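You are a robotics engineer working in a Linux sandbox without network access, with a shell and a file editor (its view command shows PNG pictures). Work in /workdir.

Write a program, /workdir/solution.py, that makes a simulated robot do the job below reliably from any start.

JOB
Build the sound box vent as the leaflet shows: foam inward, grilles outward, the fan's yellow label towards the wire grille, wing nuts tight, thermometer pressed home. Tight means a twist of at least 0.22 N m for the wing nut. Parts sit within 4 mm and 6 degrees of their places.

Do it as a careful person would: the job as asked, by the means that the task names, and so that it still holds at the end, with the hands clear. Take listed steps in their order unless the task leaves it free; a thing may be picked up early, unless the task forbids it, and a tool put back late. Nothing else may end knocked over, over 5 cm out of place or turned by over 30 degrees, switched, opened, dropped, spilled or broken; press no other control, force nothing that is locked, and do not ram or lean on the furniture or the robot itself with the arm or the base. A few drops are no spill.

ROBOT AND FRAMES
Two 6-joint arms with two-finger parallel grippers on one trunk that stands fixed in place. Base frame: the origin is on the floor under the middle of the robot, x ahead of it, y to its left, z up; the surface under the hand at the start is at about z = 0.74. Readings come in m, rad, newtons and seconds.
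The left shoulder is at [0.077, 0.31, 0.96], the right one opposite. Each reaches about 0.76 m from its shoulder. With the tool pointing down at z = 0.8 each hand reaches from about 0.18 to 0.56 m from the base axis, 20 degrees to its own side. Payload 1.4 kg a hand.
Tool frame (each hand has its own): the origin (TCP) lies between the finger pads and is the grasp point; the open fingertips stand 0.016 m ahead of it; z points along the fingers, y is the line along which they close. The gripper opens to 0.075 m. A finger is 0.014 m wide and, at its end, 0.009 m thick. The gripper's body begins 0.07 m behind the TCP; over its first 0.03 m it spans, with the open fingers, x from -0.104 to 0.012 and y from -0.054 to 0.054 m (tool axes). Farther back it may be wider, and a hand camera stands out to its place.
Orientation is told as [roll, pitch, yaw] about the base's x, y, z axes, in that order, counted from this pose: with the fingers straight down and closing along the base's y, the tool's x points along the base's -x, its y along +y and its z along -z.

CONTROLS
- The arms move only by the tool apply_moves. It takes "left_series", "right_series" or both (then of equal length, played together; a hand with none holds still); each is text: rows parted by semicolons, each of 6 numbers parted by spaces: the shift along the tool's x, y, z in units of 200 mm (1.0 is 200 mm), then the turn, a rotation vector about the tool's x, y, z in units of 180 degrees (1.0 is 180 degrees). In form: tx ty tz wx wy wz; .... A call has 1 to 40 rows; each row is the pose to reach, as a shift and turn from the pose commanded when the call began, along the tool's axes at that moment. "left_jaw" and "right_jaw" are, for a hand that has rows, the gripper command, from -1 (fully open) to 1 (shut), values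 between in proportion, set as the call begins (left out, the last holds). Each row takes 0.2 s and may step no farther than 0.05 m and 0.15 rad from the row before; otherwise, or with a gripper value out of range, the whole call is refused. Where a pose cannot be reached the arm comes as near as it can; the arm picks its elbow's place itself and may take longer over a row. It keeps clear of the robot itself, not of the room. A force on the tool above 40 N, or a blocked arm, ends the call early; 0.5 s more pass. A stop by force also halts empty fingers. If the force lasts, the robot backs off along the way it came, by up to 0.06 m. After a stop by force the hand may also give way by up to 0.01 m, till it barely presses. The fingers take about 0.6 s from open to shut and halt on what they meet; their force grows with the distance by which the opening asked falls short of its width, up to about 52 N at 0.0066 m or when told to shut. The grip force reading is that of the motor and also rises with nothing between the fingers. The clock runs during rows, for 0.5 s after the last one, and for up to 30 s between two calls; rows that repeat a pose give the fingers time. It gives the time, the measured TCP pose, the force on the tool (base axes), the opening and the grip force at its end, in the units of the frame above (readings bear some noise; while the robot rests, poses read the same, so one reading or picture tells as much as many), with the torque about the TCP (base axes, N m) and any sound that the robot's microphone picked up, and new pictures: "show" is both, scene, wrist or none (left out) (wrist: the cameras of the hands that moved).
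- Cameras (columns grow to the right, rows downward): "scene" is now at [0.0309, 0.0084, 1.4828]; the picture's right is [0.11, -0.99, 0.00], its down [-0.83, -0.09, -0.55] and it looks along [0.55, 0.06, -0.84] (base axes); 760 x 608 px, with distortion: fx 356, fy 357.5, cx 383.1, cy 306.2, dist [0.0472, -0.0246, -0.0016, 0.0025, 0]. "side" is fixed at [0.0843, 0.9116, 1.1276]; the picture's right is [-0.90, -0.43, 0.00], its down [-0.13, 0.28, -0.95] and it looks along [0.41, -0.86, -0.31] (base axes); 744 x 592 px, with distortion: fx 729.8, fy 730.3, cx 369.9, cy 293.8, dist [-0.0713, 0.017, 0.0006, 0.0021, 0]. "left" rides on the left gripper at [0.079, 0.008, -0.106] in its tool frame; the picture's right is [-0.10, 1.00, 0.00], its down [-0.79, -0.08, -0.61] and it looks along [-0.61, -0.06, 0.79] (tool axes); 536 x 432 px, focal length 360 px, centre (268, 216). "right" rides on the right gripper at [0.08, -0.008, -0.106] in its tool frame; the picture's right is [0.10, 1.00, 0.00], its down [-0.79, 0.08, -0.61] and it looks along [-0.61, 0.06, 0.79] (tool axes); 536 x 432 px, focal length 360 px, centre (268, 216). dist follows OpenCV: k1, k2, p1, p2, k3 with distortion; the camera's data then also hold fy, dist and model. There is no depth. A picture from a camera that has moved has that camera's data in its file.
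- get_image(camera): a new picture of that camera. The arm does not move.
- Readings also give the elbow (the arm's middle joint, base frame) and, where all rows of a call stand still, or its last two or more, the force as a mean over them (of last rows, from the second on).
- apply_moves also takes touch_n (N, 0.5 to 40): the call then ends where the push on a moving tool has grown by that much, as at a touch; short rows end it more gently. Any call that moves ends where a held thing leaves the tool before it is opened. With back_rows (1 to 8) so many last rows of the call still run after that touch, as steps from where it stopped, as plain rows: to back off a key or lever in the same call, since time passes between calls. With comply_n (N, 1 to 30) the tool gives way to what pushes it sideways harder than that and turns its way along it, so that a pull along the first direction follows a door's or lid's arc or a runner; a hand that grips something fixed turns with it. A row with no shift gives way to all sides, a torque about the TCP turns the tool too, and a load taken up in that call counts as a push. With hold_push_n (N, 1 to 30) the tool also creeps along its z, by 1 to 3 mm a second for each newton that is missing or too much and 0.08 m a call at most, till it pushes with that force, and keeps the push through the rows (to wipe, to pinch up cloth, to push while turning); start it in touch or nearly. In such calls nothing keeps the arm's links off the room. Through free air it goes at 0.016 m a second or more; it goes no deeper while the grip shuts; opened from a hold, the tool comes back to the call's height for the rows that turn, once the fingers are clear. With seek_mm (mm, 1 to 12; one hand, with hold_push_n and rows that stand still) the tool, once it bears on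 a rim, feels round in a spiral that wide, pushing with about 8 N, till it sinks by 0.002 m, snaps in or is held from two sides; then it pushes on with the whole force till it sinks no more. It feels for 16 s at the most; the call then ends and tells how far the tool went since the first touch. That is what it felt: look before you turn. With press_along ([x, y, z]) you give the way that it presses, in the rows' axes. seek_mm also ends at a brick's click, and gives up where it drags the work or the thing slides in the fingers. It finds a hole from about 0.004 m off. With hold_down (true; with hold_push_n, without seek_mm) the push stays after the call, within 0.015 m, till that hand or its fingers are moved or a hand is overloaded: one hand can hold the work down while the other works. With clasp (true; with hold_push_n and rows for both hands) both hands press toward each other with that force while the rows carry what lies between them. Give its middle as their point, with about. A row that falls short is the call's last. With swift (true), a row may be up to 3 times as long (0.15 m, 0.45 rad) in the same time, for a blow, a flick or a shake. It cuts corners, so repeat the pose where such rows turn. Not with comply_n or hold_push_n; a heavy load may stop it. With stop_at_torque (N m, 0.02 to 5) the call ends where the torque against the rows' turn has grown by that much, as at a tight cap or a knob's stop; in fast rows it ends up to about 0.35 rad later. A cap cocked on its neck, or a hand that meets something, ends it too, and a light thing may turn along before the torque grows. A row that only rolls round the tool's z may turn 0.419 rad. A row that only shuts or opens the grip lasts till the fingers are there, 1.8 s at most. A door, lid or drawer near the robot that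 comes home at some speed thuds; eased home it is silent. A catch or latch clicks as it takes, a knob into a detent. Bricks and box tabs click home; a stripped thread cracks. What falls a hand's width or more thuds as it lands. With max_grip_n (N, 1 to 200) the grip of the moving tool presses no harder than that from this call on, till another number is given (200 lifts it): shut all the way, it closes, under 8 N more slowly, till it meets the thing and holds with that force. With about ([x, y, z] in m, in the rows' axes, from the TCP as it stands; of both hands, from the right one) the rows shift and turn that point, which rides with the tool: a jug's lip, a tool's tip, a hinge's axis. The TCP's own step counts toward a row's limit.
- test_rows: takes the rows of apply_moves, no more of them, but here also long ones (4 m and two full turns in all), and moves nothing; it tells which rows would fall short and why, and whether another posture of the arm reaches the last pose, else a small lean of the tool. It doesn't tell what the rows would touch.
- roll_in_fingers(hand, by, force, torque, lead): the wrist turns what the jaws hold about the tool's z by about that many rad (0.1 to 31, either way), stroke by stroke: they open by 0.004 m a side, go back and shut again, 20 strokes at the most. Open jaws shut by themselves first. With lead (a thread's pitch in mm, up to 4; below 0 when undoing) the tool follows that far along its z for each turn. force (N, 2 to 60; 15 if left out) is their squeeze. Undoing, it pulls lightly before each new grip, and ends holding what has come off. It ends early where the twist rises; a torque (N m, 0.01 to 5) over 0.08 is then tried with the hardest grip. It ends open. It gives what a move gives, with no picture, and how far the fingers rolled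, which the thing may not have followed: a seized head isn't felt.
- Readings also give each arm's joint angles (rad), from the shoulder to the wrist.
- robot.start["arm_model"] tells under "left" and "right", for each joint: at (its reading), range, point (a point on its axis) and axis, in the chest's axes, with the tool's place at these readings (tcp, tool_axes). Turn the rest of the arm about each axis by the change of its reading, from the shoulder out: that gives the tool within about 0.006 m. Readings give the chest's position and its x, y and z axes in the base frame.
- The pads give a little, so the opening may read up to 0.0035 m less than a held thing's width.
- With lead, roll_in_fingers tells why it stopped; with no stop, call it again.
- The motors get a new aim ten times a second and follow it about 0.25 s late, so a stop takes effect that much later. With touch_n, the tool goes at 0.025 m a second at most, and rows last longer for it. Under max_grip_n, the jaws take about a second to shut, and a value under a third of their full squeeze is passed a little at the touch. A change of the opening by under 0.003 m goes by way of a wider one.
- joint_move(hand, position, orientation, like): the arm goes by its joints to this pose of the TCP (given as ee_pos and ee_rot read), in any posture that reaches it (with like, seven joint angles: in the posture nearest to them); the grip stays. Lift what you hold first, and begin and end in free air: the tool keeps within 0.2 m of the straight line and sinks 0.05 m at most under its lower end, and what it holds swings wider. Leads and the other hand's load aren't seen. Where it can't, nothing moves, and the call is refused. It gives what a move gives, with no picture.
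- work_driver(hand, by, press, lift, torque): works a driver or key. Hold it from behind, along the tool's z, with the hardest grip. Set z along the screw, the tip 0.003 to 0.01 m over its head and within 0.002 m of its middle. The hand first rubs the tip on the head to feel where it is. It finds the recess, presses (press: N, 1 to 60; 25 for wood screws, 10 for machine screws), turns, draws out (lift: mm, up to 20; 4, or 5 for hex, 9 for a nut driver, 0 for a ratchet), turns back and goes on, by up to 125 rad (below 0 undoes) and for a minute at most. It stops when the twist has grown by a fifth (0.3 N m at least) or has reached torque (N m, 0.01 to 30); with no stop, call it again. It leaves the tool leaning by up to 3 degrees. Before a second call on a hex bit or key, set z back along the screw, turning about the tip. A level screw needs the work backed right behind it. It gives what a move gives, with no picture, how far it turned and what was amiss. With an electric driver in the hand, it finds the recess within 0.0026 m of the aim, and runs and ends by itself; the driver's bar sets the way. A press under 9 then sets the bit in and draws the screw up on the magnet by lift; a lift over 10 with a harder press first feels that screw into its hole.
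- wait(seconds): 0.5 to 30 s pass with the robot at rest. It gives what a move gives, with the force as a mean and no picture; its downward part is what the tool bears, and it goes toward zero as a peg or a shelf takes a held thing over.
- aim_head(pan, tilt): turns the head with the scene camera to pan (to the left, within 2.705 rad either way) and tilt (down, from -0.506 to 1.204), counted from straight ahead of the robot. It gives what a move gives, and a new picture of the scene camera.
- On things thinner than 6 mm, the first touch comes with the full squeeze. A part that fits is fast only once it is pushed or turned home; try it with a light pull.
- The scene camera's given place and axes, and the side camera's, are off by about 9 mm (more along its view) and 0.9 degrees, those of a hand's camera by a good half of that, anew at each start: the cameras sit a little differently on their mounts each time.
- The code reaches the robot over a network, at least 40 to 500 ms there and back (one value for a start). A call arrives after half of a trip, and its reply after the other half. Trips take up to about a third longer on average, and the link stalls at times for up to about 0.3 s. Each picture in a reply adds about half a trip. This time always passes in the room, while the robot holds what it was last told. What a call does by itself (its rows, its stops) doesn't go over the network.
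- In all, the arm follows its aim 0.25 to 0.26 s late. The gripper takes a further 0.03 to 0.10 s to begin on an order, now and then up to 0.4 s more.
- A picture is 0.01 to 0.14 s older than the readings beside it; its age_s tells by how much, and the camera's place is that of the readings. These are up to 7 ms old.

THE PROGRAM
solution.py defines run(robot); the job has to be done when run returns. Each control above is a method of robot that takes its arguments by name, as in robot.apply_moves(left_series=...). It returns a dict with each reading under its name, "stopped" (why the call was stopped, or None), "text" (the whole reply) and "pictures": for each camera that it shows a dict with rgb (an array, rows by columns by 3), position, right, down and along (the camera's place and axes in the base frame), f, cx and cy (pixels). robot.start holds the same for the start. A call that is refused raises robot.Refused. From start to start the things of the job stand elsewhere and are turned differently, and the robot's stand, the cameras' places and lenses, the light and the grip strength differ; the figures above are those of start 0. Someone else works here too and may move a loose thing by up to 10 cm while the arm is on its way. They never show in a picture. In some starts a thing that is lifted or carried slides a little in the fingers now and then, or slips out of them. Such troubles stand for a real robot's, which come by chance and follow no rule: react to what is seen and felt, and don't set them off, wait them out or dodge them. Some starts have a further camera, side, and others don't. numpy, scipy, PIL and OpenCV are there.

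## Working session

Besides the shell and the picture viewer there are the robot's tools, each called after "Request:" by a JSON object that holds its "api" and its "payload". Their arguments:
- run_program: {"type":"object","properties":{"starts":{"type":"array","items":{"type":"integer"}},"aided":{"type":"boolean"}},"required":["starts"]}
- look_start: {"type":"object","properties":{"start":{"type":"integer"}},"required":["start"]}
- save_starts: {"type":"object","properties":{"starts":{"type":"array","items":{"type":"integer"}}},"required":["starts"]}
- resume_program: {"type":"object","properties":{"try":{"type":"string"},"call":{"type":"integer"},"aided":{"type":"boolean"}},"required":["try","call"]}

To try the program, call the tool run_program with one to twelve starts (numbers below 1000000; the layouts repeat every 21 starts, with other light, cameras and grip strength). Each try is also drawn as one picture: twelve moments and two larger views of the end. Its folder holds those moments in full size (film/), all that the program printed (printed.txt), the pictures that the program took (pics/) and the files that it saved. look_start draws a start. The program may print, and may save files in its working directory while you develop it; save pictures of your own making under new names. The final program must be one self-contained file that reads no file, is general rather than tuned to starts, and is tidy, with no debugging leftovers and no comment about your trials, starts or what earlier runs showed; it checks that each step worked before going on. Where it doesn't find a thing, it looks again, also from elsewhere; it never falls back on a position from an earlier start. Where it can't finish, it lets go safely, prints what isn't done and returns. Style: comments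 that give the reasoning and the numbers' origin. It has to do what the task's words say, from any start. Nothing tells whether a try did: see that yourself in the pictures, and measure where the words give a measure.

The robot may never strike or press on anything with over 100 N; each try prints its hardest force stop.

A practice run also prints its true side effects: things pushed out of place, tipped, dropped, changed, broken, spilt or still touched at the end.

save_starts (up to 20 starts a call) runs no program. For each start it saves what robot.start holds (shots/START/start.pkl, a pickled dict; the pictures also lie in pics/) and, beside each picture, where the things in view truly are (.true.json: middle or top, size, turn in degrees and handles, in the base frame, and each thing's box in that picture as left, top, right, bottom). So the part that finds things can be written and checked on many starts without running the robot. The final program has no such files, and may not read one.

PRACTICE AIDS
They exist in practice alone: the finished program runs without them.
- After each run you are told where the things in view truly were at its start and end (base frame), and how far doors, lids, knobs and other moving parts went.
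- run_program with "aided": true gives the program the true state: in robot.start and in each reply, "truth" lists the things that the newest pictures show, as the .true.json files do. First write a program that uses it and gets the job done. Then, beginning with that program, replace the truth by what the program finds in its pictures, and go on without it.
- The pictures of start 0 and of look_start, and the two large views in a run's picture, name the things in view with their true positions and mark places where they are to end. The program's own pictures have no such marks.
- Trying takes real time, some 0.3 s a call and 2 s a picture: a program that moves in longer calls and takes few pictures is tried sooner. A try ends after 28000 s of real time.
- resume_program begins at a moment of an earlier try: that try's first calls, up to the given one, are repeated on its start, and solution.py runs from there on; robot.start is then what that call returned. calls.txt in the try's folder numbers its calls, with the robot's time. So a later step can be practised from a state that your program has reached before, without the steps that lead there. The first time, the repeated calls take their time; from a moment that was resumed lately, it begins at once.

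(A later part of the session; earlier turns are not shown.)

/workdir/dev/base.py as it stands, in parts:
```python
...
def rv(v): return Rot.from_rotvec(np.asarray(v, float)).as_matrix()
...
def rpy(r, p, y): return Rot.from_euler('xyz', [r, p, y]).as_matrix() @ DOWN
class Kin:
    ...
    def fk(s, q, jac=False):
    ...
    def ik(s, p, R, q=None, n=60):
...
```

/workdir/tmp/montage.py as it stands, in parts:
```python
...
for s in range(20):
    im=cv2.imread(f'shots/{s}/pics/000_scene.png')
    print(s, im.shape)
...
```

View /workdir/tmp/a.png

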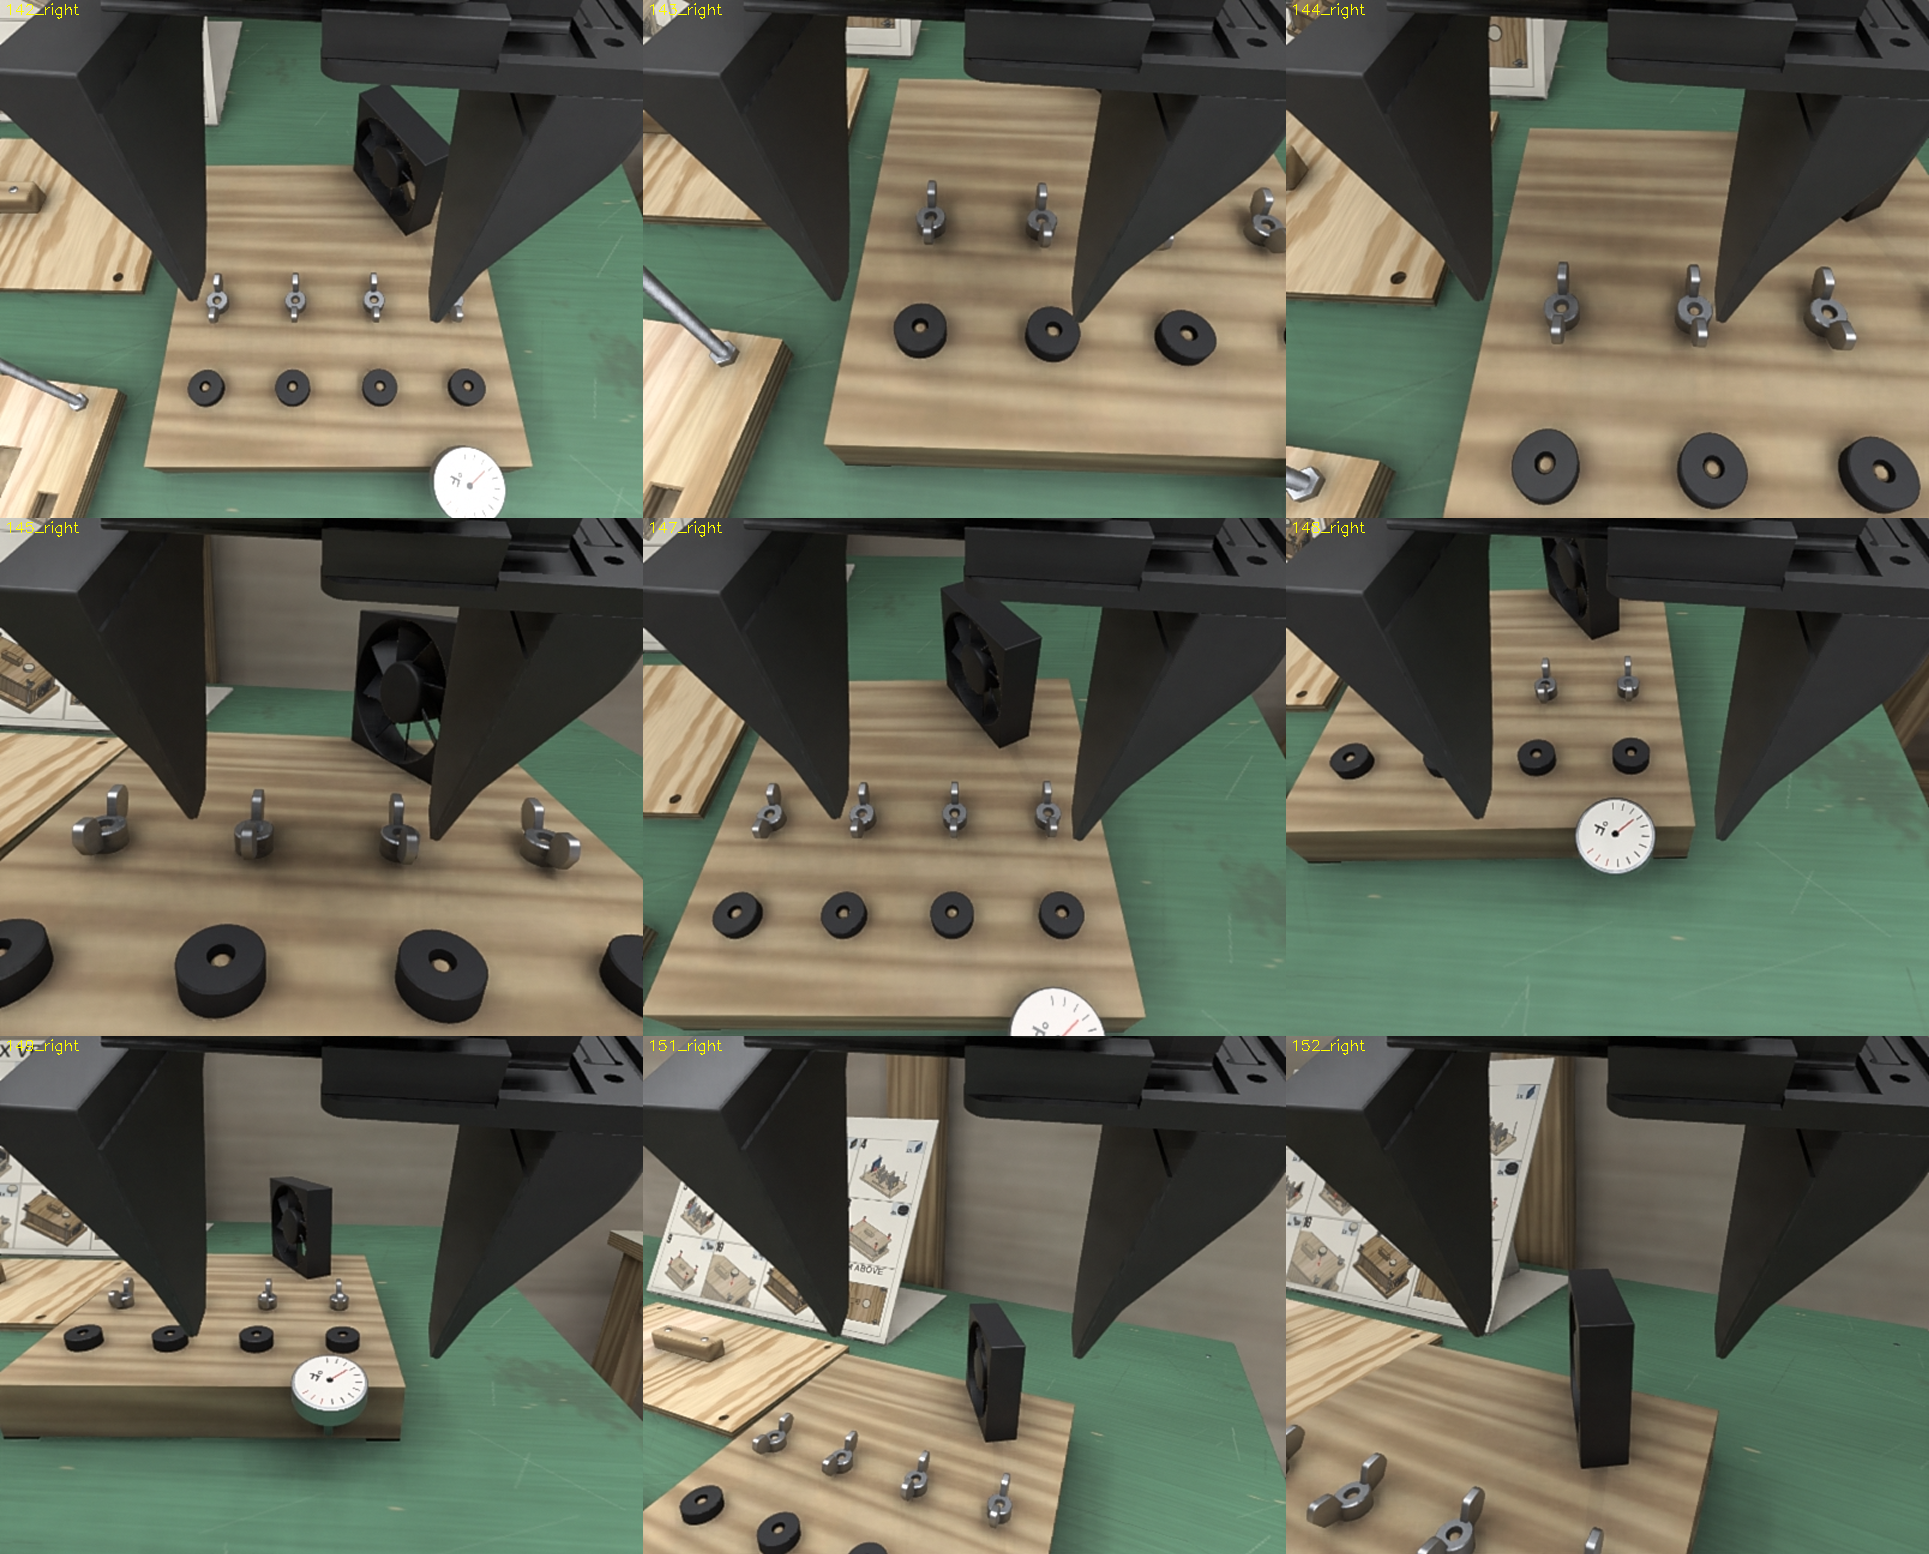

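View /workdir/tmp/b.png

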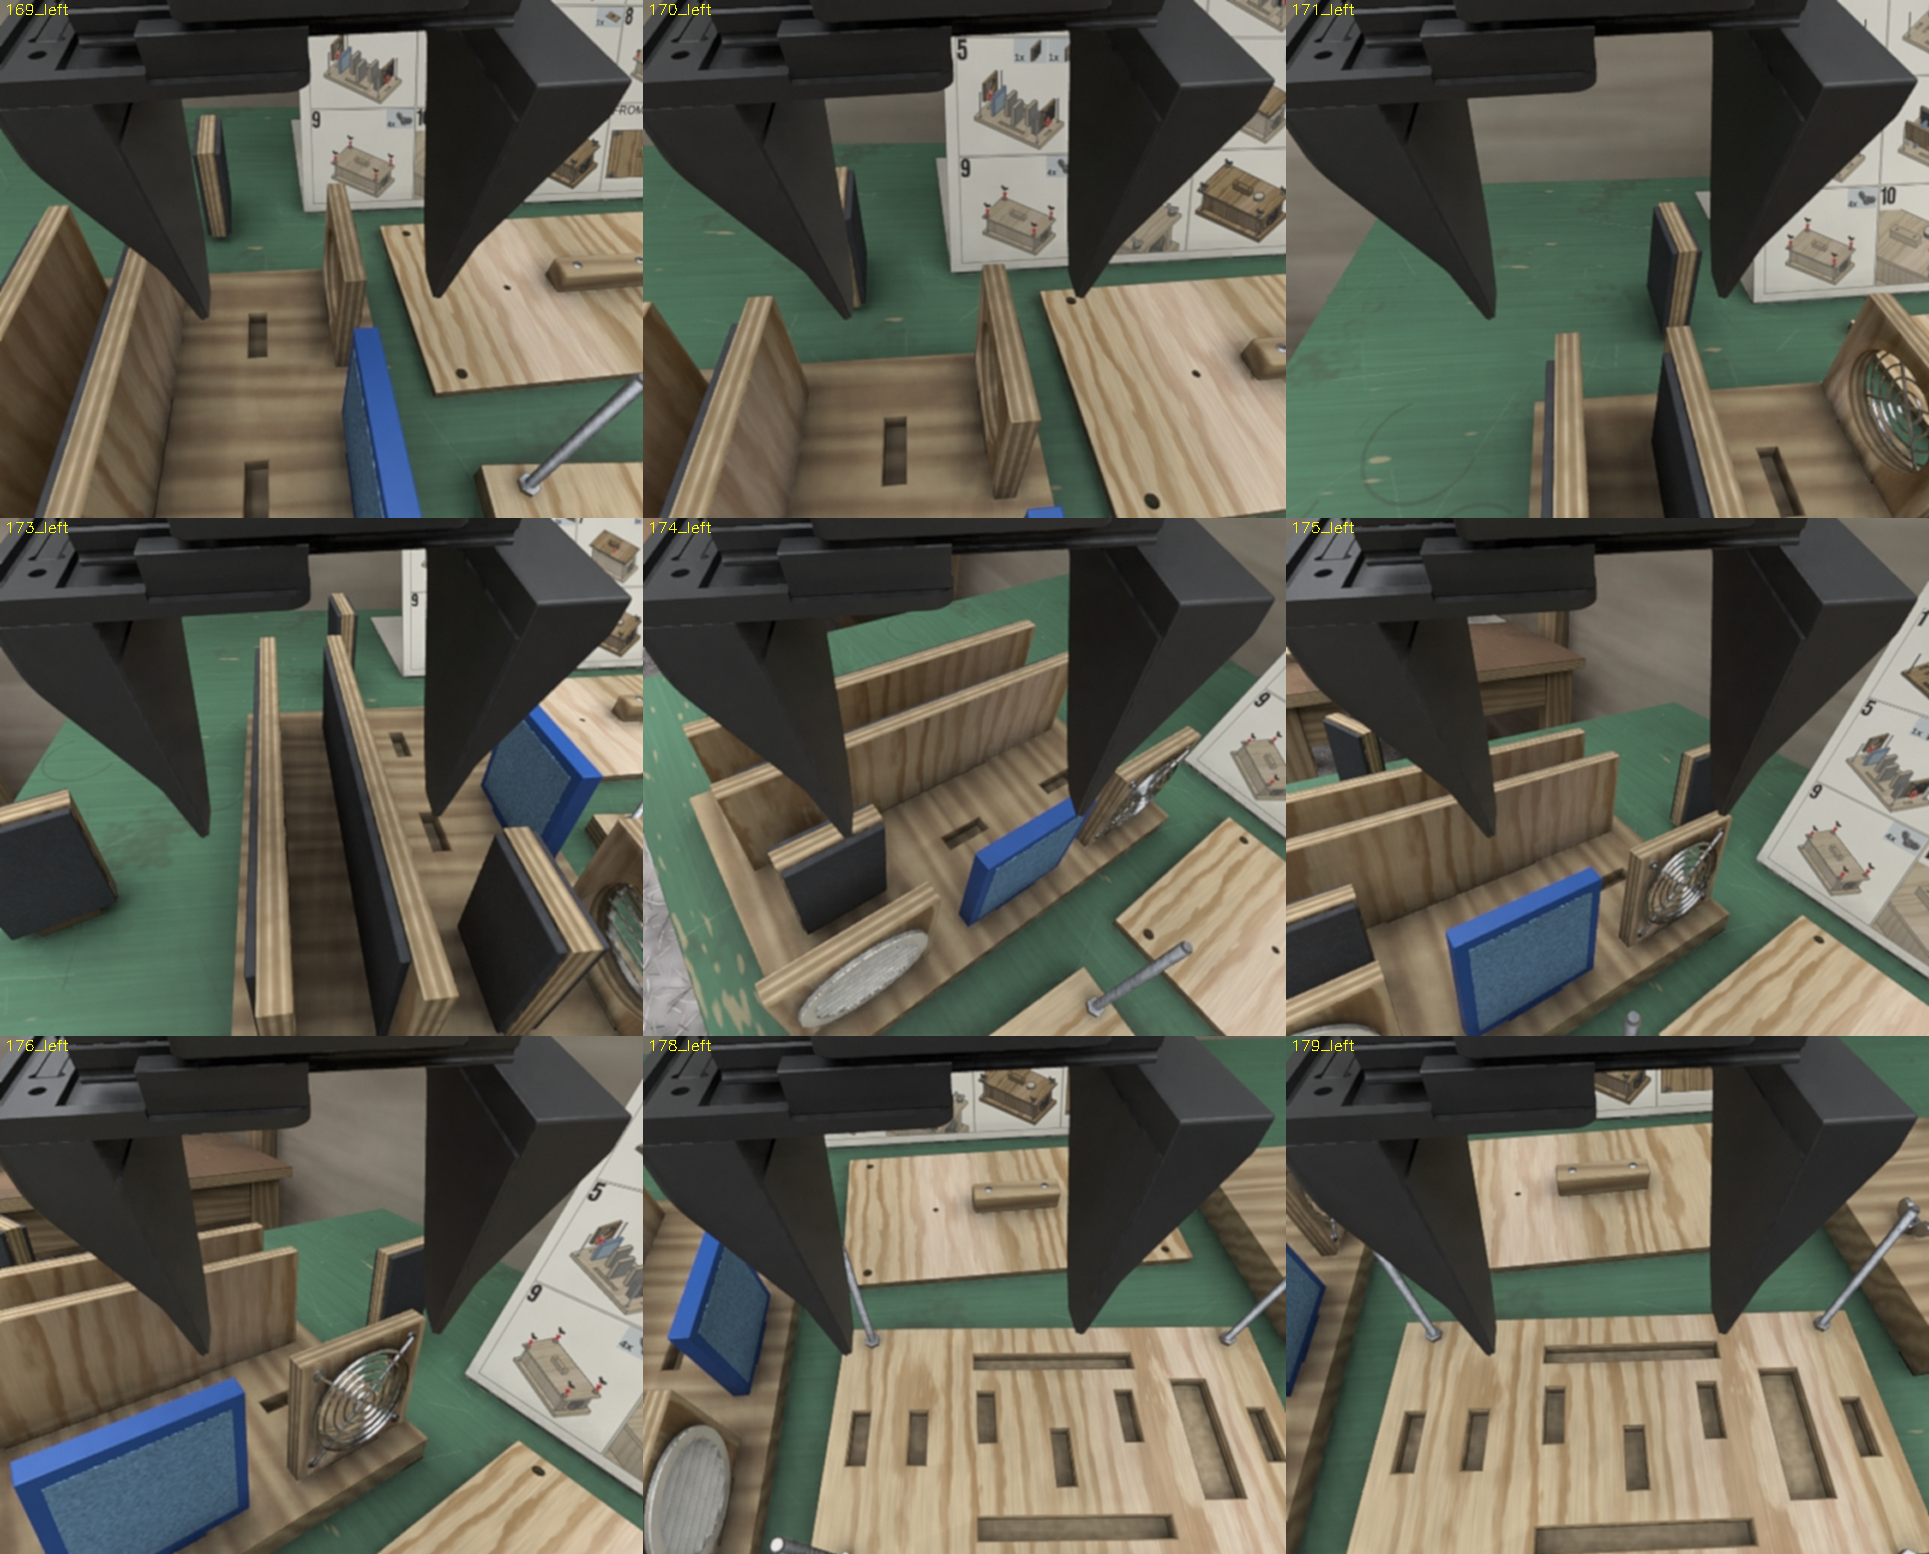

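```bash
cd /workdir; cat > tmp/an1.py <<'E'
import sys; sys.path.insert(0,'/workdir/dev')
from base import *
np.set_printoptions(precision=4,suppress=True,linewidth=200)
L=pickle.load(open('runs/005_start0/log.pkl','rb'))
d=pickle.load(open('shots/0/start.pkl','rb'))
k=Kin(d['arm_model']['right'],np.array([0,0,.96]))
print(L[130][2].keys()); print(L[133][2]['text'][:600]); print(L[130][2]['truth'][:2] if 'truth' in L[130][2] else None)
p=np.array([.4,-.3,.95]);R=rpy(0,0,0)
idx=[0,1,3,4,5,6]; E=[];T=[]
q=k.q0
for i,(n,a,o) in enumerate(L[:123]):
    if n=='apply_moves':
        r=np.array(a['right_series'].split(';')[-1].split(),float)
        p=p+R@r[:3]*.2; R=R@rv(r[3:]*np.pi)
    q,_=k.ik(p,R,q)
    pm,Rm=np.array(o['right_ee_pos']),rpy(*o['right_ee_rot'])
    qm=np.array(o['right_joint angles'])[idx]
    pf,Rf,J,_=k.fk(qm,True)
    tau=J.T@np.r_[o['right_wrist_force'],o['right_wrist_torque']]
    E.append(q-qm);T.append(tau)
    if i%3==0: print(i,np.degrees(q-qm).round(2),tau.round(2),((pf-pm)*1e3).round(1))
E=np.array(E);T=np.array(T)
for j in range(6):
    c=np.polyfit(E[2:,j],T[2:,j],1); print(j,c,np.std(T[2:,j]-np.polyval(c,E[2:,j])), np.degrees(np.percentile(E[2:,j],[5,95])))
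# canonical geometry
for h in ('left','right'):
    k=Kin(d['arm_model'][h],np.array([0,0,.96]))
    p,R,J,P=k.fk(np.array([0,0,np.pi/2,np.pi/2,np.pi/2,0]),True); print(h,p,R,P,J[3:].T,sep='\n')
E
python3 tmp/an1.py
```

```text
dict_keys(['stopped', 'text', 't', 'left_ee_pos', 'left_ee_rot', 'left_wrist_force', 'left_mean force', 'left_wrist_torque', 'left_grip_width', 'left_grasp_force', 'left_joint angles', 'left_elbow', 'right_ee_pos', 'right_ee_rot', 'right_wrist_force', 'right_mean force', 'right_wrist_torque', 'right_grip_width', 'right_grasp_force', 'right_joint angles', 'right_elbow', "right joints allow a turn about the tool's z of", 'chest position', 'chest axes', 'head pan, tilt', 'truth', 'pictures'])
t: 116.7
left_ee_pos: [0.2671, 0.4535, 0.9989]
left_ee_rot: [0.0, 0.005, 0.01]
left_wrist_force: [1.1, -1.0, 0.1]
left_wrist_torque: [-0.02, 0.04, 0.01]
left_grip_width: 0.0748
left_grasp_force: 0.0
left_joint angles: [-0.548, 0.091, 0.0, 1.656, 1.4, 1.574, -0.538]
left_elbow: [0.0973, 0.319, 1.2246]
right_ee_pos: [0.4165, -0.1379, 0.9465]
right_ee_rot: [0.007, 0.054, 0.021]
right_wrist_force: [-4.8, -2.0, -1.5]
right_wrist_torque: [0.03, -0.15, 0.03]
right_grip_width: 0.075
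right_grasp_force: 0.1
right_joint angles: [0.377, 0.714, 0.0, 0.998, 1.478, 1.545, 0.356]
right_elbow: [0.2395, -0.2311
[{'name': 'vent floor', 'centre': [0.369, -0.012, 0.807], 'size': [0.32, 0.17, 0.134], 'yaw': -93.0, 'tilt': 0, 'foot_top_z': [0.74, 0.874]}, {'name': 'side wall', 'centre': [0.454, 0.385, 0.797], 'size': [0.292, 0.016, 0.096], 'yaw': 1.0, 'tilt': 0, 'foot_top_z': [0.749, 0.845]}]
0 [-0.57  0.95 -0.9   0.33  0.22  2.4 ] [ 0.07  0.47  1.15  0.79 -0.06  0.02] [ 0.1  0.1 -0. ]
3 [-0.29  1.14 -1.01  0.54  0.22  0.51] [ 0.19  0.57  1.23  0.77 -0.13  0.01] [-0.   0.   0.1]
6 [-0.29  1.25 -1.27  0.69  0.22  0.51] [ 0.07  0.49  1.28  0.91 -0.01 -0.02] [ 0.1 -0.2 -0.2]
9 [-0.29  1.17 -1.04  0.71  0.22  0.51] [-0.27  0.34  0.97  0.71  0.16 -0.04] [ 0.1 -0.2  0.5]
12 [-0.29  0.16  0.38  0.01  0.22  0.39] [ 0.   -0.37 -0.7  -0.43 -0.02 -0.04] [ 0.4 -0.3  0. ]
15 [-0.29 -1.29  0.53 -0.4   0.22  0.51] [-0.07 -0.18 -0.99 -0.86  0.04 -0.06] [ 0.2  0.2 -0.1]
18 [-0.29 -1.51  0.77 -0.48  0.22  0.51] [-0.11 -0.21 -0.88 -0.72  0.03 -0.02] [-0.4  0.2  0.1]
21 [-0.29 -1.43  0.6  -0.45  0.1   0.51] [-0.   -0.2  -0.84 -0.67 -0.01  0.03] [-0.3 -0.  -0.2]
24 [-0.29 -0.56 -0.75  0.03  0.1   0.39] [ 0.22  0.21  0.26  0.1  -0.1   0.01] [-0.   0.2 -0.1]
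27 [-0.1   0.38 -0.9   0.44  0.1   0.58] [ 0.21  0.32  0.92  0.61 -0.08 -0.01] [ 0.  -0.2  0. ]
30 [ 0.22  0.4  -0.81  0.45  0.22  0.67] [-0.08  0.54  0.79  0.34  0.07 -0.06] [ 0.5 -0.   0.4]
33 [ 0.31  0.44 -0.87  0.47  0.22  0.59] [ 0.26  0.34  0.75  0.48 -0.14  0.03] [ 0.4 -0.2  0.2]
36 [-0.22  0.42 -0.84  0.46  0.22  0.06] [-0.02  0.45  1.    0.64  0.01 -0.02] [0.1 0.2 0. ]
39 [-0.48  0.39 -0.74  0.45  0.1  -0.72] [ 0.11  0.19  0.67  0.49 -0.09  0.1 ] [0.3 0.3 0.2]
42 [-0.52  0.38 -0.72  0.44  0.1  -0.58] [ 0.22  0.23  0.68  0.48 -0.12  0.06] [0.2 0.2 0.1]
45 [-0.38  0.39 -0.74  0.33  0.1  -0.73] [-0.03  0.26  0.65  0.43 -0.04  0.06] [-0.3 -0.3  0.2]
48 [-0.02  0.27 -0.62  0.33  0.1  -0.09] [-0.14  0.06  0.38  0.26  0.04 -0.02] [-0.2 -0.3 -0.1]
51 [ 0.17  0.25 -1.04  0.49  0.1   0.39] [-0.12  0.31  0.82  0.54  0.04 -0.04] [-0.3 -0.2 -0.3]
54 [ 0.11  0.34 -1.17  0.75  0.1   0.39] [-0.09  0.38  0.7   0.36  0.04 -0.07] [ 0.3 -0.1  0.3]
57 [ 0.11  0.35 -0.83  0.63  0.1   0.39] [-0.31  0.34  0.66  0.36  0.13 -0.07] [0.3 0.2 0.3]
60 [ 0.11  0.34  0.21 -0.34  0.1   0.39] [-0.38 -0.31 -0.05  0.23  0.17 -0.08] [-0.2  0.2  0.1]
63 [ 0.11  0.23  0.48 -0.39  0.1   0.39] [ 0.02 -0.25 -0.59 -0.39 -0.02 -0.02] [ 0.  -0.1 -0.4]
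66 [ 0.11  0.26  0.48 -0.36  0.1   0.39] [ 0.03 -0.61 -0.71 -0.22 -0.01 -0.03] [-0.  -0.2 -0.5]
69 [ 0.11  0.33  0.66 -0.38  0.1   0.39] [-0.23 -0.26 -0.38 -0.17  0.1  -0.04] [ 0.5 -0.1  0. ]
72 [ 0.11  0.3  -0.04  0.35  0.1   0.39] [-0.07 -0.03  0.05  0.08  0.04 -0.04] [ 0.3 -0.2  0.1]
75 [-0.15  0.27 -0.61  0.16 -0.73 -0.04] [-0.04  0.43  0.94  0.61  0.05 -0.  ] [-0.1 -0.  -0.3]
78 [-0.53  0.35 -0.52  0.22 -1.09 -0.77] [ 0.16 -0.2  -0.07  0.1  -0.06  0.  ] [ 0.1 -0.2 -0.3]
81 [ 0.19  0.31 -0.39  0.08  0.82  0.07] [-0.19  0.16  0.5   0.36  0.09 -0.01] [0.2 0.2 0.2]
84 [ 0.29  0.26 -0.38  0.04  0.9   0.79] [-0.05  0.07  0.12  0.06  0.01 -0.03] [-0.   0.4  0.2]
87 [ 0.38  0.31 -0.4   0.08  0.98  0.72] [ 0.23 -0.02 -0.12 -0.12 -0.12 -0.  ] [0.  0.2 0. ]
90 [-0.4   0.26 -0.38  0.04 -0.93 -0.41] [ 0.15  0.38  0.82  0.49 -0.05  0.01] [ 0.4 -0.1 -0. ]
93 [-0.29  1.27 -1.06  0.88 -0.53 -0.41] [-0.01  0.42  1.    0.69  0.   -0.02] [ 0.3 -0.  -0.1]
96 [-0.29 -0.11  0.68 -0.76 -0.53 -0.41] [ 0.11  0.07  0.18  0.13 -0.03  0.05] [-0.1 -0.  -0.2]
99 [-0.29 -1.2   0.53 -0.58 -0.53 -0.41] [-0.01 -0.33 -0.98 -0.71  0.02  0.05] [ 0.  -0.1  0.4]
102 [-0.29 -1.43  0.7  -0.71 -0.53 -0.41] [-0.08 -0.41 -1.05 -0.7   0.04  0.  ] [-0.  -0.  -0.7]
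105 [-0.17  0.3  -1.13  0.89 -0.41 -0.41] [ 0.26  0.25  0.47  0.23 -0.11  0.05] [ 0.6 -0.4  0.4]
108 [-0.06  1.18 -1.01  0.61 -0.41 -0.86] [0.01 0.33 1.04 0.71 0.02 0.03] [ 0.4 -0.3 -0.1]
111 [ 0.06  0.92 -0.73  0.31 -0.41 -0.83] [ 0.01  0.46  0.85  0.45 -0.02  0.03] [ 0.3 -0.   0.5]
114 [-0.06  0.89 -0.78  0.21 -0.41  0.91] [ 0.16  0.52  1.18  0.72 -0.08 -0.  ] [-0.3  0.1 -0.2]
117 [-0.29  0.89 -0.72  0.16 -0.41  0.88] [ 0.44  0.32  1.13  0.87 -0.2   0.01] [-0.1  0.  -0.2]
120 [-0.23  0.89 -0.6   0.15 -0.41 -0.24] [ 0.4   0.25  0.96  0.73 -0.17  0.06] [ 0.1 -0.2  0.1]
0 [-12.7278  -0.0012] 0.16715590405970107 [-0.413   0.2865]
1 [13.2491  0.0756] 0.24682276525020874 [-1.513   1.2545]
2 [-56.8703  -0.0457] 0.2951194520443573 [-1.1266  0.7654]
3 [52.177   0.0839] 0.2935553399676396 [-0.7146  0.7468]
4 [ 0.8501 -0.0115] 0.08786312625026672 [-0.7278  0.8237]
5 [-2.9122  0.0011] 0.030614476073936504 [-0.7697  0.7455]
left
[0.281  0.3    1.0437]
[[-1.     -0.0001  0.    ]
 [-0.0001  1.     -0.0001]
 [-0.     -0.0001 -1.    ]]
[[0.06   0.3    0.9191]
 [0.08   0.3    0.96  ]
 [0.08   0.3    1.224 ]
 [0.325  0.2999 1.284 ]
 [0.3645 0.3    1.21  ]
 [0.325  0.3    1.1747]]
[[ 0.      0.     -1.    ]
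 [ 0.      1.      0.    ]
 [ 0.      1.      0.    ]
 [ 0.      1.      0.    ]
 [ 1.     -0.      0.    ]
 [-0.      0.0001  1.    ]]
right
[ 0.2811 -0.3     1.0437]
[[-1.      0.0001  0.0001]
 [ 0.0001  1.     -0.    ]
 [-0.0001 -0.     -1.    ]]
[[ 0.06   -0.3     0.9191]
 [ 0.08   -0.2999  0.96  ]
 [ 0.08   -0.3     1.224 ]
 [ 0.325  -0.3     1.284 ]
 [ 0.3645 -0.3001  1.21  ]
 [ 0.325  -0.3001  1.1748]]
[[ 0.      0.      1.    ]
 [ 0.      1.      0.    ]
 [ 0.      1.     -0.    ]
 [ 0.      1.     -0.    ]
 [-1.      0.0001 -0.0001]
 [ 0.0001 -0.0001 -1.    ]]
```

```bash
cd /workdir; cat > tmp/th.py <<'E'
import cv2,pickle,numpy as np,json,os
def topdown(c,z,x0,x1,y0,y1,res):
    xs=np.arange(x1,x0,-res); ys=np.arange(y1,y0,-res)
    X,Y=np.meshgrid(xs,ys,indexing='ij'); P=np.stack([X,Y,np.full_like(X,z)],-1)-c['position']
    R=np.array([c['right'],c['down'],c['along']]); Q=P.reshape(-1,3)@R.T
    K=np.array([[c['f'],0,c['cx']],[0,c.get('fy',c['f']),c['cy']],[0,0,1]])
    uv=cv2.projectPoints(Q,np.zeros(3),np.zeros(3),K,c.get('dist',np.zeros(5)))[0].reshape(X.shape+(2,)).astype(np.float32)
    return cv2.remap(c['rgb'][...,::-1].copy(),uv[...,0],uv[...,1],cv2.INTER_CUBIC)
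ims=[]
for l in range(21):
    best=None
    for s in (l,l+21):
        if not os.path.exists(f'shots/{s}'): continue
        d=pickle.load(open(f'shots/{s}/start.pkl','rb'))
        sc=-d['right_ee_pos'][1]
        if best is None or sc>best[0]: best=(sc,s,d)
    im=topdown(best[2]['pictures']['scene'],.76,.26,.8,-.66,-.08,.0016)
    cv2.putText(im,str(best[1]),(5,20),0,.7,(0,0,255),2); ims.append(im)
while len(ims)<24: ims.append(ims[0]*0)
cv2.imwrite('tmp/a.png',np.vstack([np.hstack(ims[i:i+6]) for i in range(0,24,6)]))
E
python3 tmp/th.py
```

```text
(no output)
```

View /workdir/tmp/a.png

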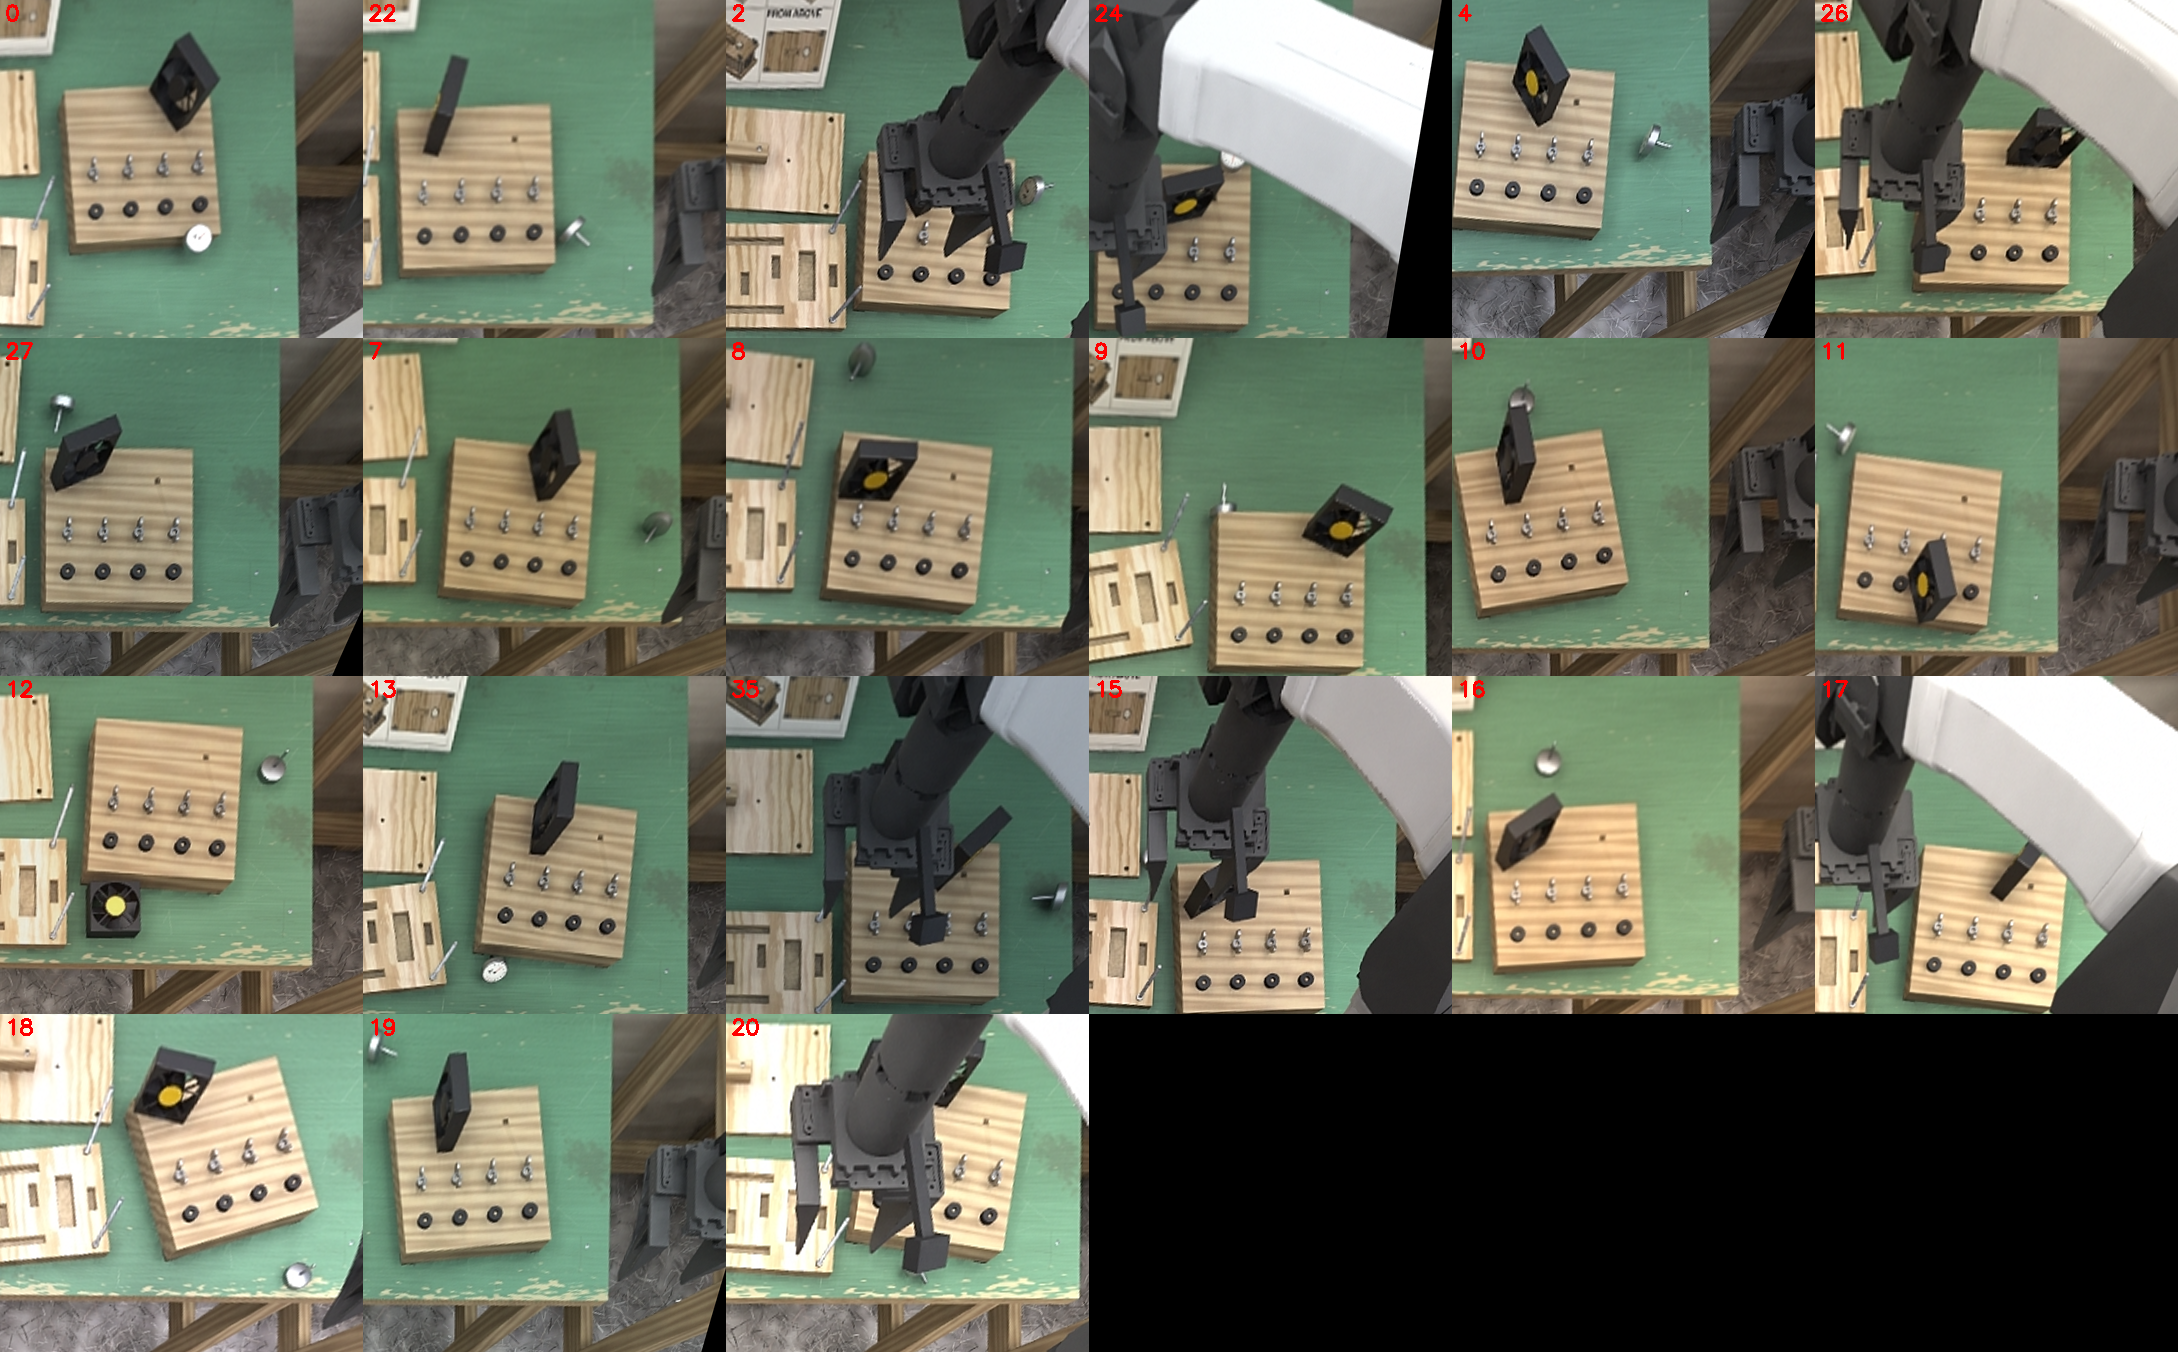

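```bash
cd /workdir; cat > dev/k0.py <<'E'
import math
import time

import cv2
import numpy as np
from scipy.spatial.transform import Rotation

DEG = math.pi / 180
DOWN = np.diag([-1.0, 1.0, -1.0])
SIDE = {"left": 1.0, "right": -1.0}


def unit(v):
    v = np.asarray(v, float)
    return v / np.maximum(np.linalg.norm(v, axis=-1, keepdims=True), 1e-12)


def turn(axis, angle):
    """Rotation matrices about a coordinate axis (0, 1, 2), for any array of angles."""
    angle = np.asarray(angle, float)
    i, j = (axis + 1) % 3, (axis + 2) % 3
    R = np.zeros(angle.shape + (3, 3))
    R[..., axis, axis] = 1
    R[..., i, i] = R[..., j, j] = np.cos(angle)
    R[..., j, i] = np.sin(angle)
    R[..., i, j] = -R[..., j, i]
    return R


def rotvec(R):
    return Rotation.from_matrix(R).as_rotvec()


def pose(p=(0, 0, 0), R=None):
    p = np.asarray(p, float)
    R = np.eye(3) if R is None else np.asarray(R, float)
    T = np.zeros(np.broadcast_shapes(p.shape[:-1], R.shape[:-2]) + (4, 4))
    T[..., :3, :3], T[..., :3, 3], T[..., 3, 3] = R, p, 1
    return T


def flat_pose(x, y, z, yaw):
    return pose(np.stack(np.broadcast_arrays(x, y, z), -1), turn(2, yaw))


def inv(T):
    Rt = np.swapaxes(T[..., :3, :3], -1, -2)
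    return pose(-(Rt @ T[..., :3, 3:])[..., 0], Rt)


def carry(T, P):
    """Points P (n, 3) moved by the pose or poses T."""
    return np.asarray(P, float) @ np.swapaxes(T[..., :3, :3], -1, -2) + (T[..., None, :3, 3] if np.ndim(P) > 1 else T[..., :3, 3])


def nudge(d):
    """The pose for a shift d[:3] and a rotation vector d[3:]."""
    d = np.asarray(d, float)
    return pose(d[..., :3], Rotation.from_rotvec(d[..., 3:]).as_matrix())


def gap(A, B):
    """Shift and rotation vector that lead from A to B, in A's axes."""
    D = inv(A) @ B
    return np.concatenate([D[..., :3, 3], rotvec(D[..., :3, :3])], -1)


def yaw_of(T):
    return math.atan2(T[1, 0], T[0, 0])


def wrap(a, period=2 * math.pi):
    return (a + period / 2) % period - period / 2


def tool_pose(p, pitch=0.0, yaw=0.0, roll=0.0):
    return pose(p, turn(2, yaw) @ turn(1, pitch) @ turn(0, roll) @ DOWN)


# Links and joint ranges as robot.start["arm_model"] gives them. The joint vector used here is
# (azimuth, shoulder, elbow, wrist pitch, wrist roll, tool spin), with the same signs for both arms.
UPPER, FORE, FORE_BEND = 0.264, math.hypot(0.245, 0.06), math.atan2(0.06, 0.245)
WRIST, TCP_OFFSET = 0.074, np.array([0.044, 0.0, 0.1663])
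Q_LOW = np.array([-2.5, -1.535, FORE_BEND, -1.535, -1.535, -2.059])
Q_HIGH = np.array([2.5, 2.059, 3.054, 1.535, 1.535, 2.059])


def arm_root(hand):
    return np.array([0.06, 0.3 * SIDE[hand], 0.96])


def joints_read(hand, reply):
    q = np.array(reply[hand + "_joint angles"])
    s = SIDE[hand]
    return np.array([-s * q[0], q[1], q[3], q[4], s * (q[5] - math.pi / 2), s * q[6]])


def arm_chain(hand, q):
    """Tool pose and the shoulder, elbow, pitch joint and wrist points for joint vectors q."""
    q = np.asarray(q, float)
    Ra = turn(2, q[..., 0])
    shoulder = arm_root(hand) + 0.02 * Ra[..., 0]
    elbow = shoulder + UPPER * (Ra @ turn(1, q[..., 1]))[..., 2]
    bend = q[..., 1] + q[..., 2] - math.pi / 2
    pitch = elbow + FORE * (Ra @ turn(1, bend - FORE_BEND))[..., 0]
    Rp = Ra @ turn(1, bend + q[..., 3] - math.pi / 2)
    wrist = pitch - WRIST * Rp[..., 2]
    R = Rp @ turn(0, q[..., 4]) @ turn(2, q[..., 5]) @ DOWN
    return pose(wrist + R @ TCP_OFFSET, R), np.stack([shoulder, elbow, pitch, wrist], -2)


def fk(hand, q):
    return arm_chain(hand, q)[0]


def ik(hand, T):
    """Joint vectors (elbow up) for tool poses T, and the least room to a joint's end (rad)."""
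    R = T[..., :3, :3]
    w = T[..., :3, 3] - R @ TCP_OFFSET - arm_root(hand)
    az = np.arctan2(w[..., 1], w[..., 0])
    M = turn(2, -az) @ R @ DOWN
    tilt = np.arctan2(M[..., 0, 2], M[..., 2, 2])
    roll = -np.arcsin(np.clip(M[..., 1, 2], -1, 1))
    spin = np.arctan2(M[..., 1, 0], M[..., 1, 1])
    r = np.hypot(w[..., 0], w[..., 1]) - 0.02 + WRIST * np.sin(tilt)
    h = w[..., 2] + WRIST * np.cos(tilt)
    c = (r * r + h * h - UPPER ** 2 - FORE ** 2) / (2 * UPPER * FORE)
    fold = np.arccos(np.clip(c, -1, 1))
    q2 = np.arctan2(r, h) - np.arctan2(FORE * np.sin(fold), UPPER + FORE * np.cos(fold))
    q3 = fold + FORE_BEND
    q = np.stack([az, q2, q3, tilt - q2 - q3 + math.pi, roll, spin], -1)
    room = np.minimum(q - Q_LOW, Q_HIGH - q)
    room[..., 2] = np.minimum(0.4 * (fold - 0.1) - np.maximum(c - 1, 0), Q_HIGH[2] - q3)
    return q, room.min(-1)
E
cat > dev/xbot.py <<'E'
import pickle
FRICTION = np.array([0.4, 1.3, 0.9, 0.7, 0.9, 0.9]) * DEG
class Bot:
    def __init__(s, robot):
        s.r = robot; s.last = robot.start; s.log = [('start', {}, robot.start)]
        s.cmd = {h: s.q(h) for h in SIDE}
    def call(s, name, **k):
        o = getattr(s.r, name)(**k)
        if 'left_ee_pos' in o: s.last = o
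        s.log.append((name, k, o)); return o
    def T(s, h): return pose(s.last[h + '_ee_pos'], Rotation.from_euler('xyz', s.last[h + '_ee_rot']).as_matrix() @ DOWN)
    def q(s, h): return ik(h, s.T(h))[0]
    def jm(s, h, T):
        e = Rotation.from_matrix(T[:3, :3] @ DOWN).as_euler('xyz')
        o = s.call('joint_move', hand=h, position=[float(v) for v in T[:3, 3]], orientation=[float(v) for v in e])
        s.cmd[h] = ik(h, T)[0]; return o
    def goq(s, h, q, jaw=None, hold=0, step=.04, **k):
        q0 = s.cmd[h]; T0 = fk(h, q0)
        n = 1
        while True:
            Ts = fk(h, q0 + np.linspace(0, 1, n + 1)[:, None] * (q - q0))
            d = gap(Ts[:-1], Ts[1:])
            if np.linalg.norm(d[:, :3], axis=1).max() <= step and np.linalg.norm(d[:, 3:], axis=1).max() <= .13: break
            n += 1
        rows = gap(T0, Ts[1:]) / np.array([.2] * 3 + [np.pi] * 3)
        rows = np.vstack([rows] + [rows[-1:]] * hold)
        if jaw is not None: k[h + '_jaw'] = jaw
        k[h + '_series'] = '; '.join(' '.join('%.6f' % v for v in r) for r in rows)
        o = s.call('apply_moves', **k); s.cmd[h] = np.array(q)
        print(len(s.log) - 1, h, fk(h, q)[:3, 3].round(3), 'dq', ((q - s.q(h)) / DEG).round(2), 'dp', ((s.T(h) - fk(h, q))[:3, 3] * 1e3).round(1), o['stopped'], o[h + '_wrist_force'], o[h + '_grip_width'], o['t'])
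        return o
    def go(s, h, T, **k):
        q, room = ik(h, T)
        if room < 0.02: print('unreachable', h, T[:3, 3], q.round(2)); return None
        return s.goq(h, q, **k)
    def save(s): pickle.dump(s.log, open('log.pkl', 'wb'))
E
cat > dev/e3.py <<'E'
def run(robot):
    b = Bot(robot)
    rng = np.random.default_rng(1)
    F = [t for t in robot.start['truth'] if t['name'] == 'vent floor'][0]['centre']
    for h in SIDE: b.jm(h, tool_pose([.27, .45 * SIDE[h], 1.0], -.2))
    b.call('get_image', camera='scene')
    for h in SIDE:
        s = SIDE[h]
        for jaw in (1, 0, -1):
            b.go(h, tool_pose([.3, .5 * s, 1.0], -.1), jaw=jaw, hold=4, show='wrist')
        n = 0
        while n < 22:
            R = tool_pose([0, 0, 0], rng.uniform(-50, 15) * DEG, (-25 * s + rng.uniform(-100, 100)) * DEG, rng.uniform(-25, 25) * DEG)[:3, :3]
            aim = np.array([F[0], F[1] + rng.uniform(-.05, .05), .758])
            cam = aim - R @ unit([-.42, 0, .9]) * rng.uniform(.27, .4)
            T = pose(cam - R @ [.079, 0, -.106], R)
            if ik(h, T)[1] < .08 or T[2, 3] < .92 or cam[2] < .96 or T[0, 3] < .25 or cam[0] < .2: continue
            b.go(h, T, hold=1, show='wrist'); n += 1
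        b.go(h, tool_pose([.27, .45 * s, 1.0], -.2))
    b.save()
E
cat dev/k0.py dev/xbot.py dev/e3.py > solution.py
python3 - <<'E'
import sys; sys.path.insert(0,'/workdir/dev')
from k0 import *
import pickle
L=pickle.load(open('/workdir/runs/005_start0/log.pkl','rb'))
for n,a,o in L[120::4]:
    for h in SIDE:
        T=pose(o[h+'_ee_pos'],Rotation.from_euler('xyz',o[h+'_ee_rot']).as_matrix()@DOWN)
        q=joints_read(h,o); print(h,(gap(T,fk(h,q))*1e3).round(1),((ik(h,T)[0]-q)*1e3).round(1))
E
```

```text
left [ 0.1 -0.1 -0.1  0.   1.3  0. ] [ 0.4 -0.7  1.  -1.4 -0.6 -0.4]
right [-0.  -0.2 -0.1 -0.1 -0.8  0. ] [ 0.4  0.8 -0.5  0.5 -0.  -0.4]
left [ 0.1 -0.1 -0.1  0.   1.3  1. ] [ 0.5 -0.6  0.9 -1.4 -0.6  0.5]
right [-0.2 -0.2  0.1  0.4 -1.1  2.1] [ 0.6  0.2 -0.4  1.3  0.4  1.5]
left [ 0.1  0.  -0.1  0.   1.3 -1. ] [ 0.1 -0.9  1.2 -1.4 -0.6 -1.1]
right [ 0.2 -0.1  0.2 -1.9  1.5  0.8] [ 1.2 -1.6  1.3 -1.8 -1.4 -0.5]
left [ 0.1 -0.1 -0.1  0.   1.3 -1. ] [ 0.4 -0.7  1.  -1.4 -0.6 -1.4]
right [ 0.3 -0.3  0.3  0.6  0.2  0.7] [ 0.4  1.4 -3.4  1.6  0.5  0.3]
left [ 0.2  0.  -0.1  0.   1.3 -1. ] [-0.1 -0.6  0.8 -1.4 -0.6 -0.9]
right [ 0.1  0.4  0.2 -0.3  0.9  0.8] [-0.7 -1.   0.4 -0.2 -0.6  1.5]
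left [ 0.1  0.  -0.1  0.   1.3 -1. ] [ 0.1 -0.9  1.2 -1.4 -0.6 -1.1]
right [ 0.5 -0.2  0.2 -1.1  1.3  0.7] [ 1.1  0.7 -2.2  0.2 -1.3 -0.3]
left [ 0.5  0.2  0.3 -0.1  1.   0.6] [-0.3  0.4 -2.   0.7  0.1  0.9]
right [ 0.3  0.1  0.3 -2.  -0.4 -0.1] [ 1.3 -0.3 -1.3 -0.1 -1.6 -1.7]
left [-0.4  0.  -0.2 -0.6 -1.6  0.2] [ 0.4  0.6  0.6  0.5 -0.3 -0.2]
right [ 0.2 -0.  -0.  -0.1  0.5  0.5] [ 0.5 -0.1  0.2 -0.5  0.3 -0.1]
left [ 0.1 -0.3 -0.1  0.4 -1.2  1. ] [ 1.   0.7 -0.4  0.9 -0.4 -0. ]
right [ 0.2 -0.1 -0.1 -0.1  0.5  0.5] [ 0.6 -0.3  0.7 -0.8  0.2 -0.2]
```

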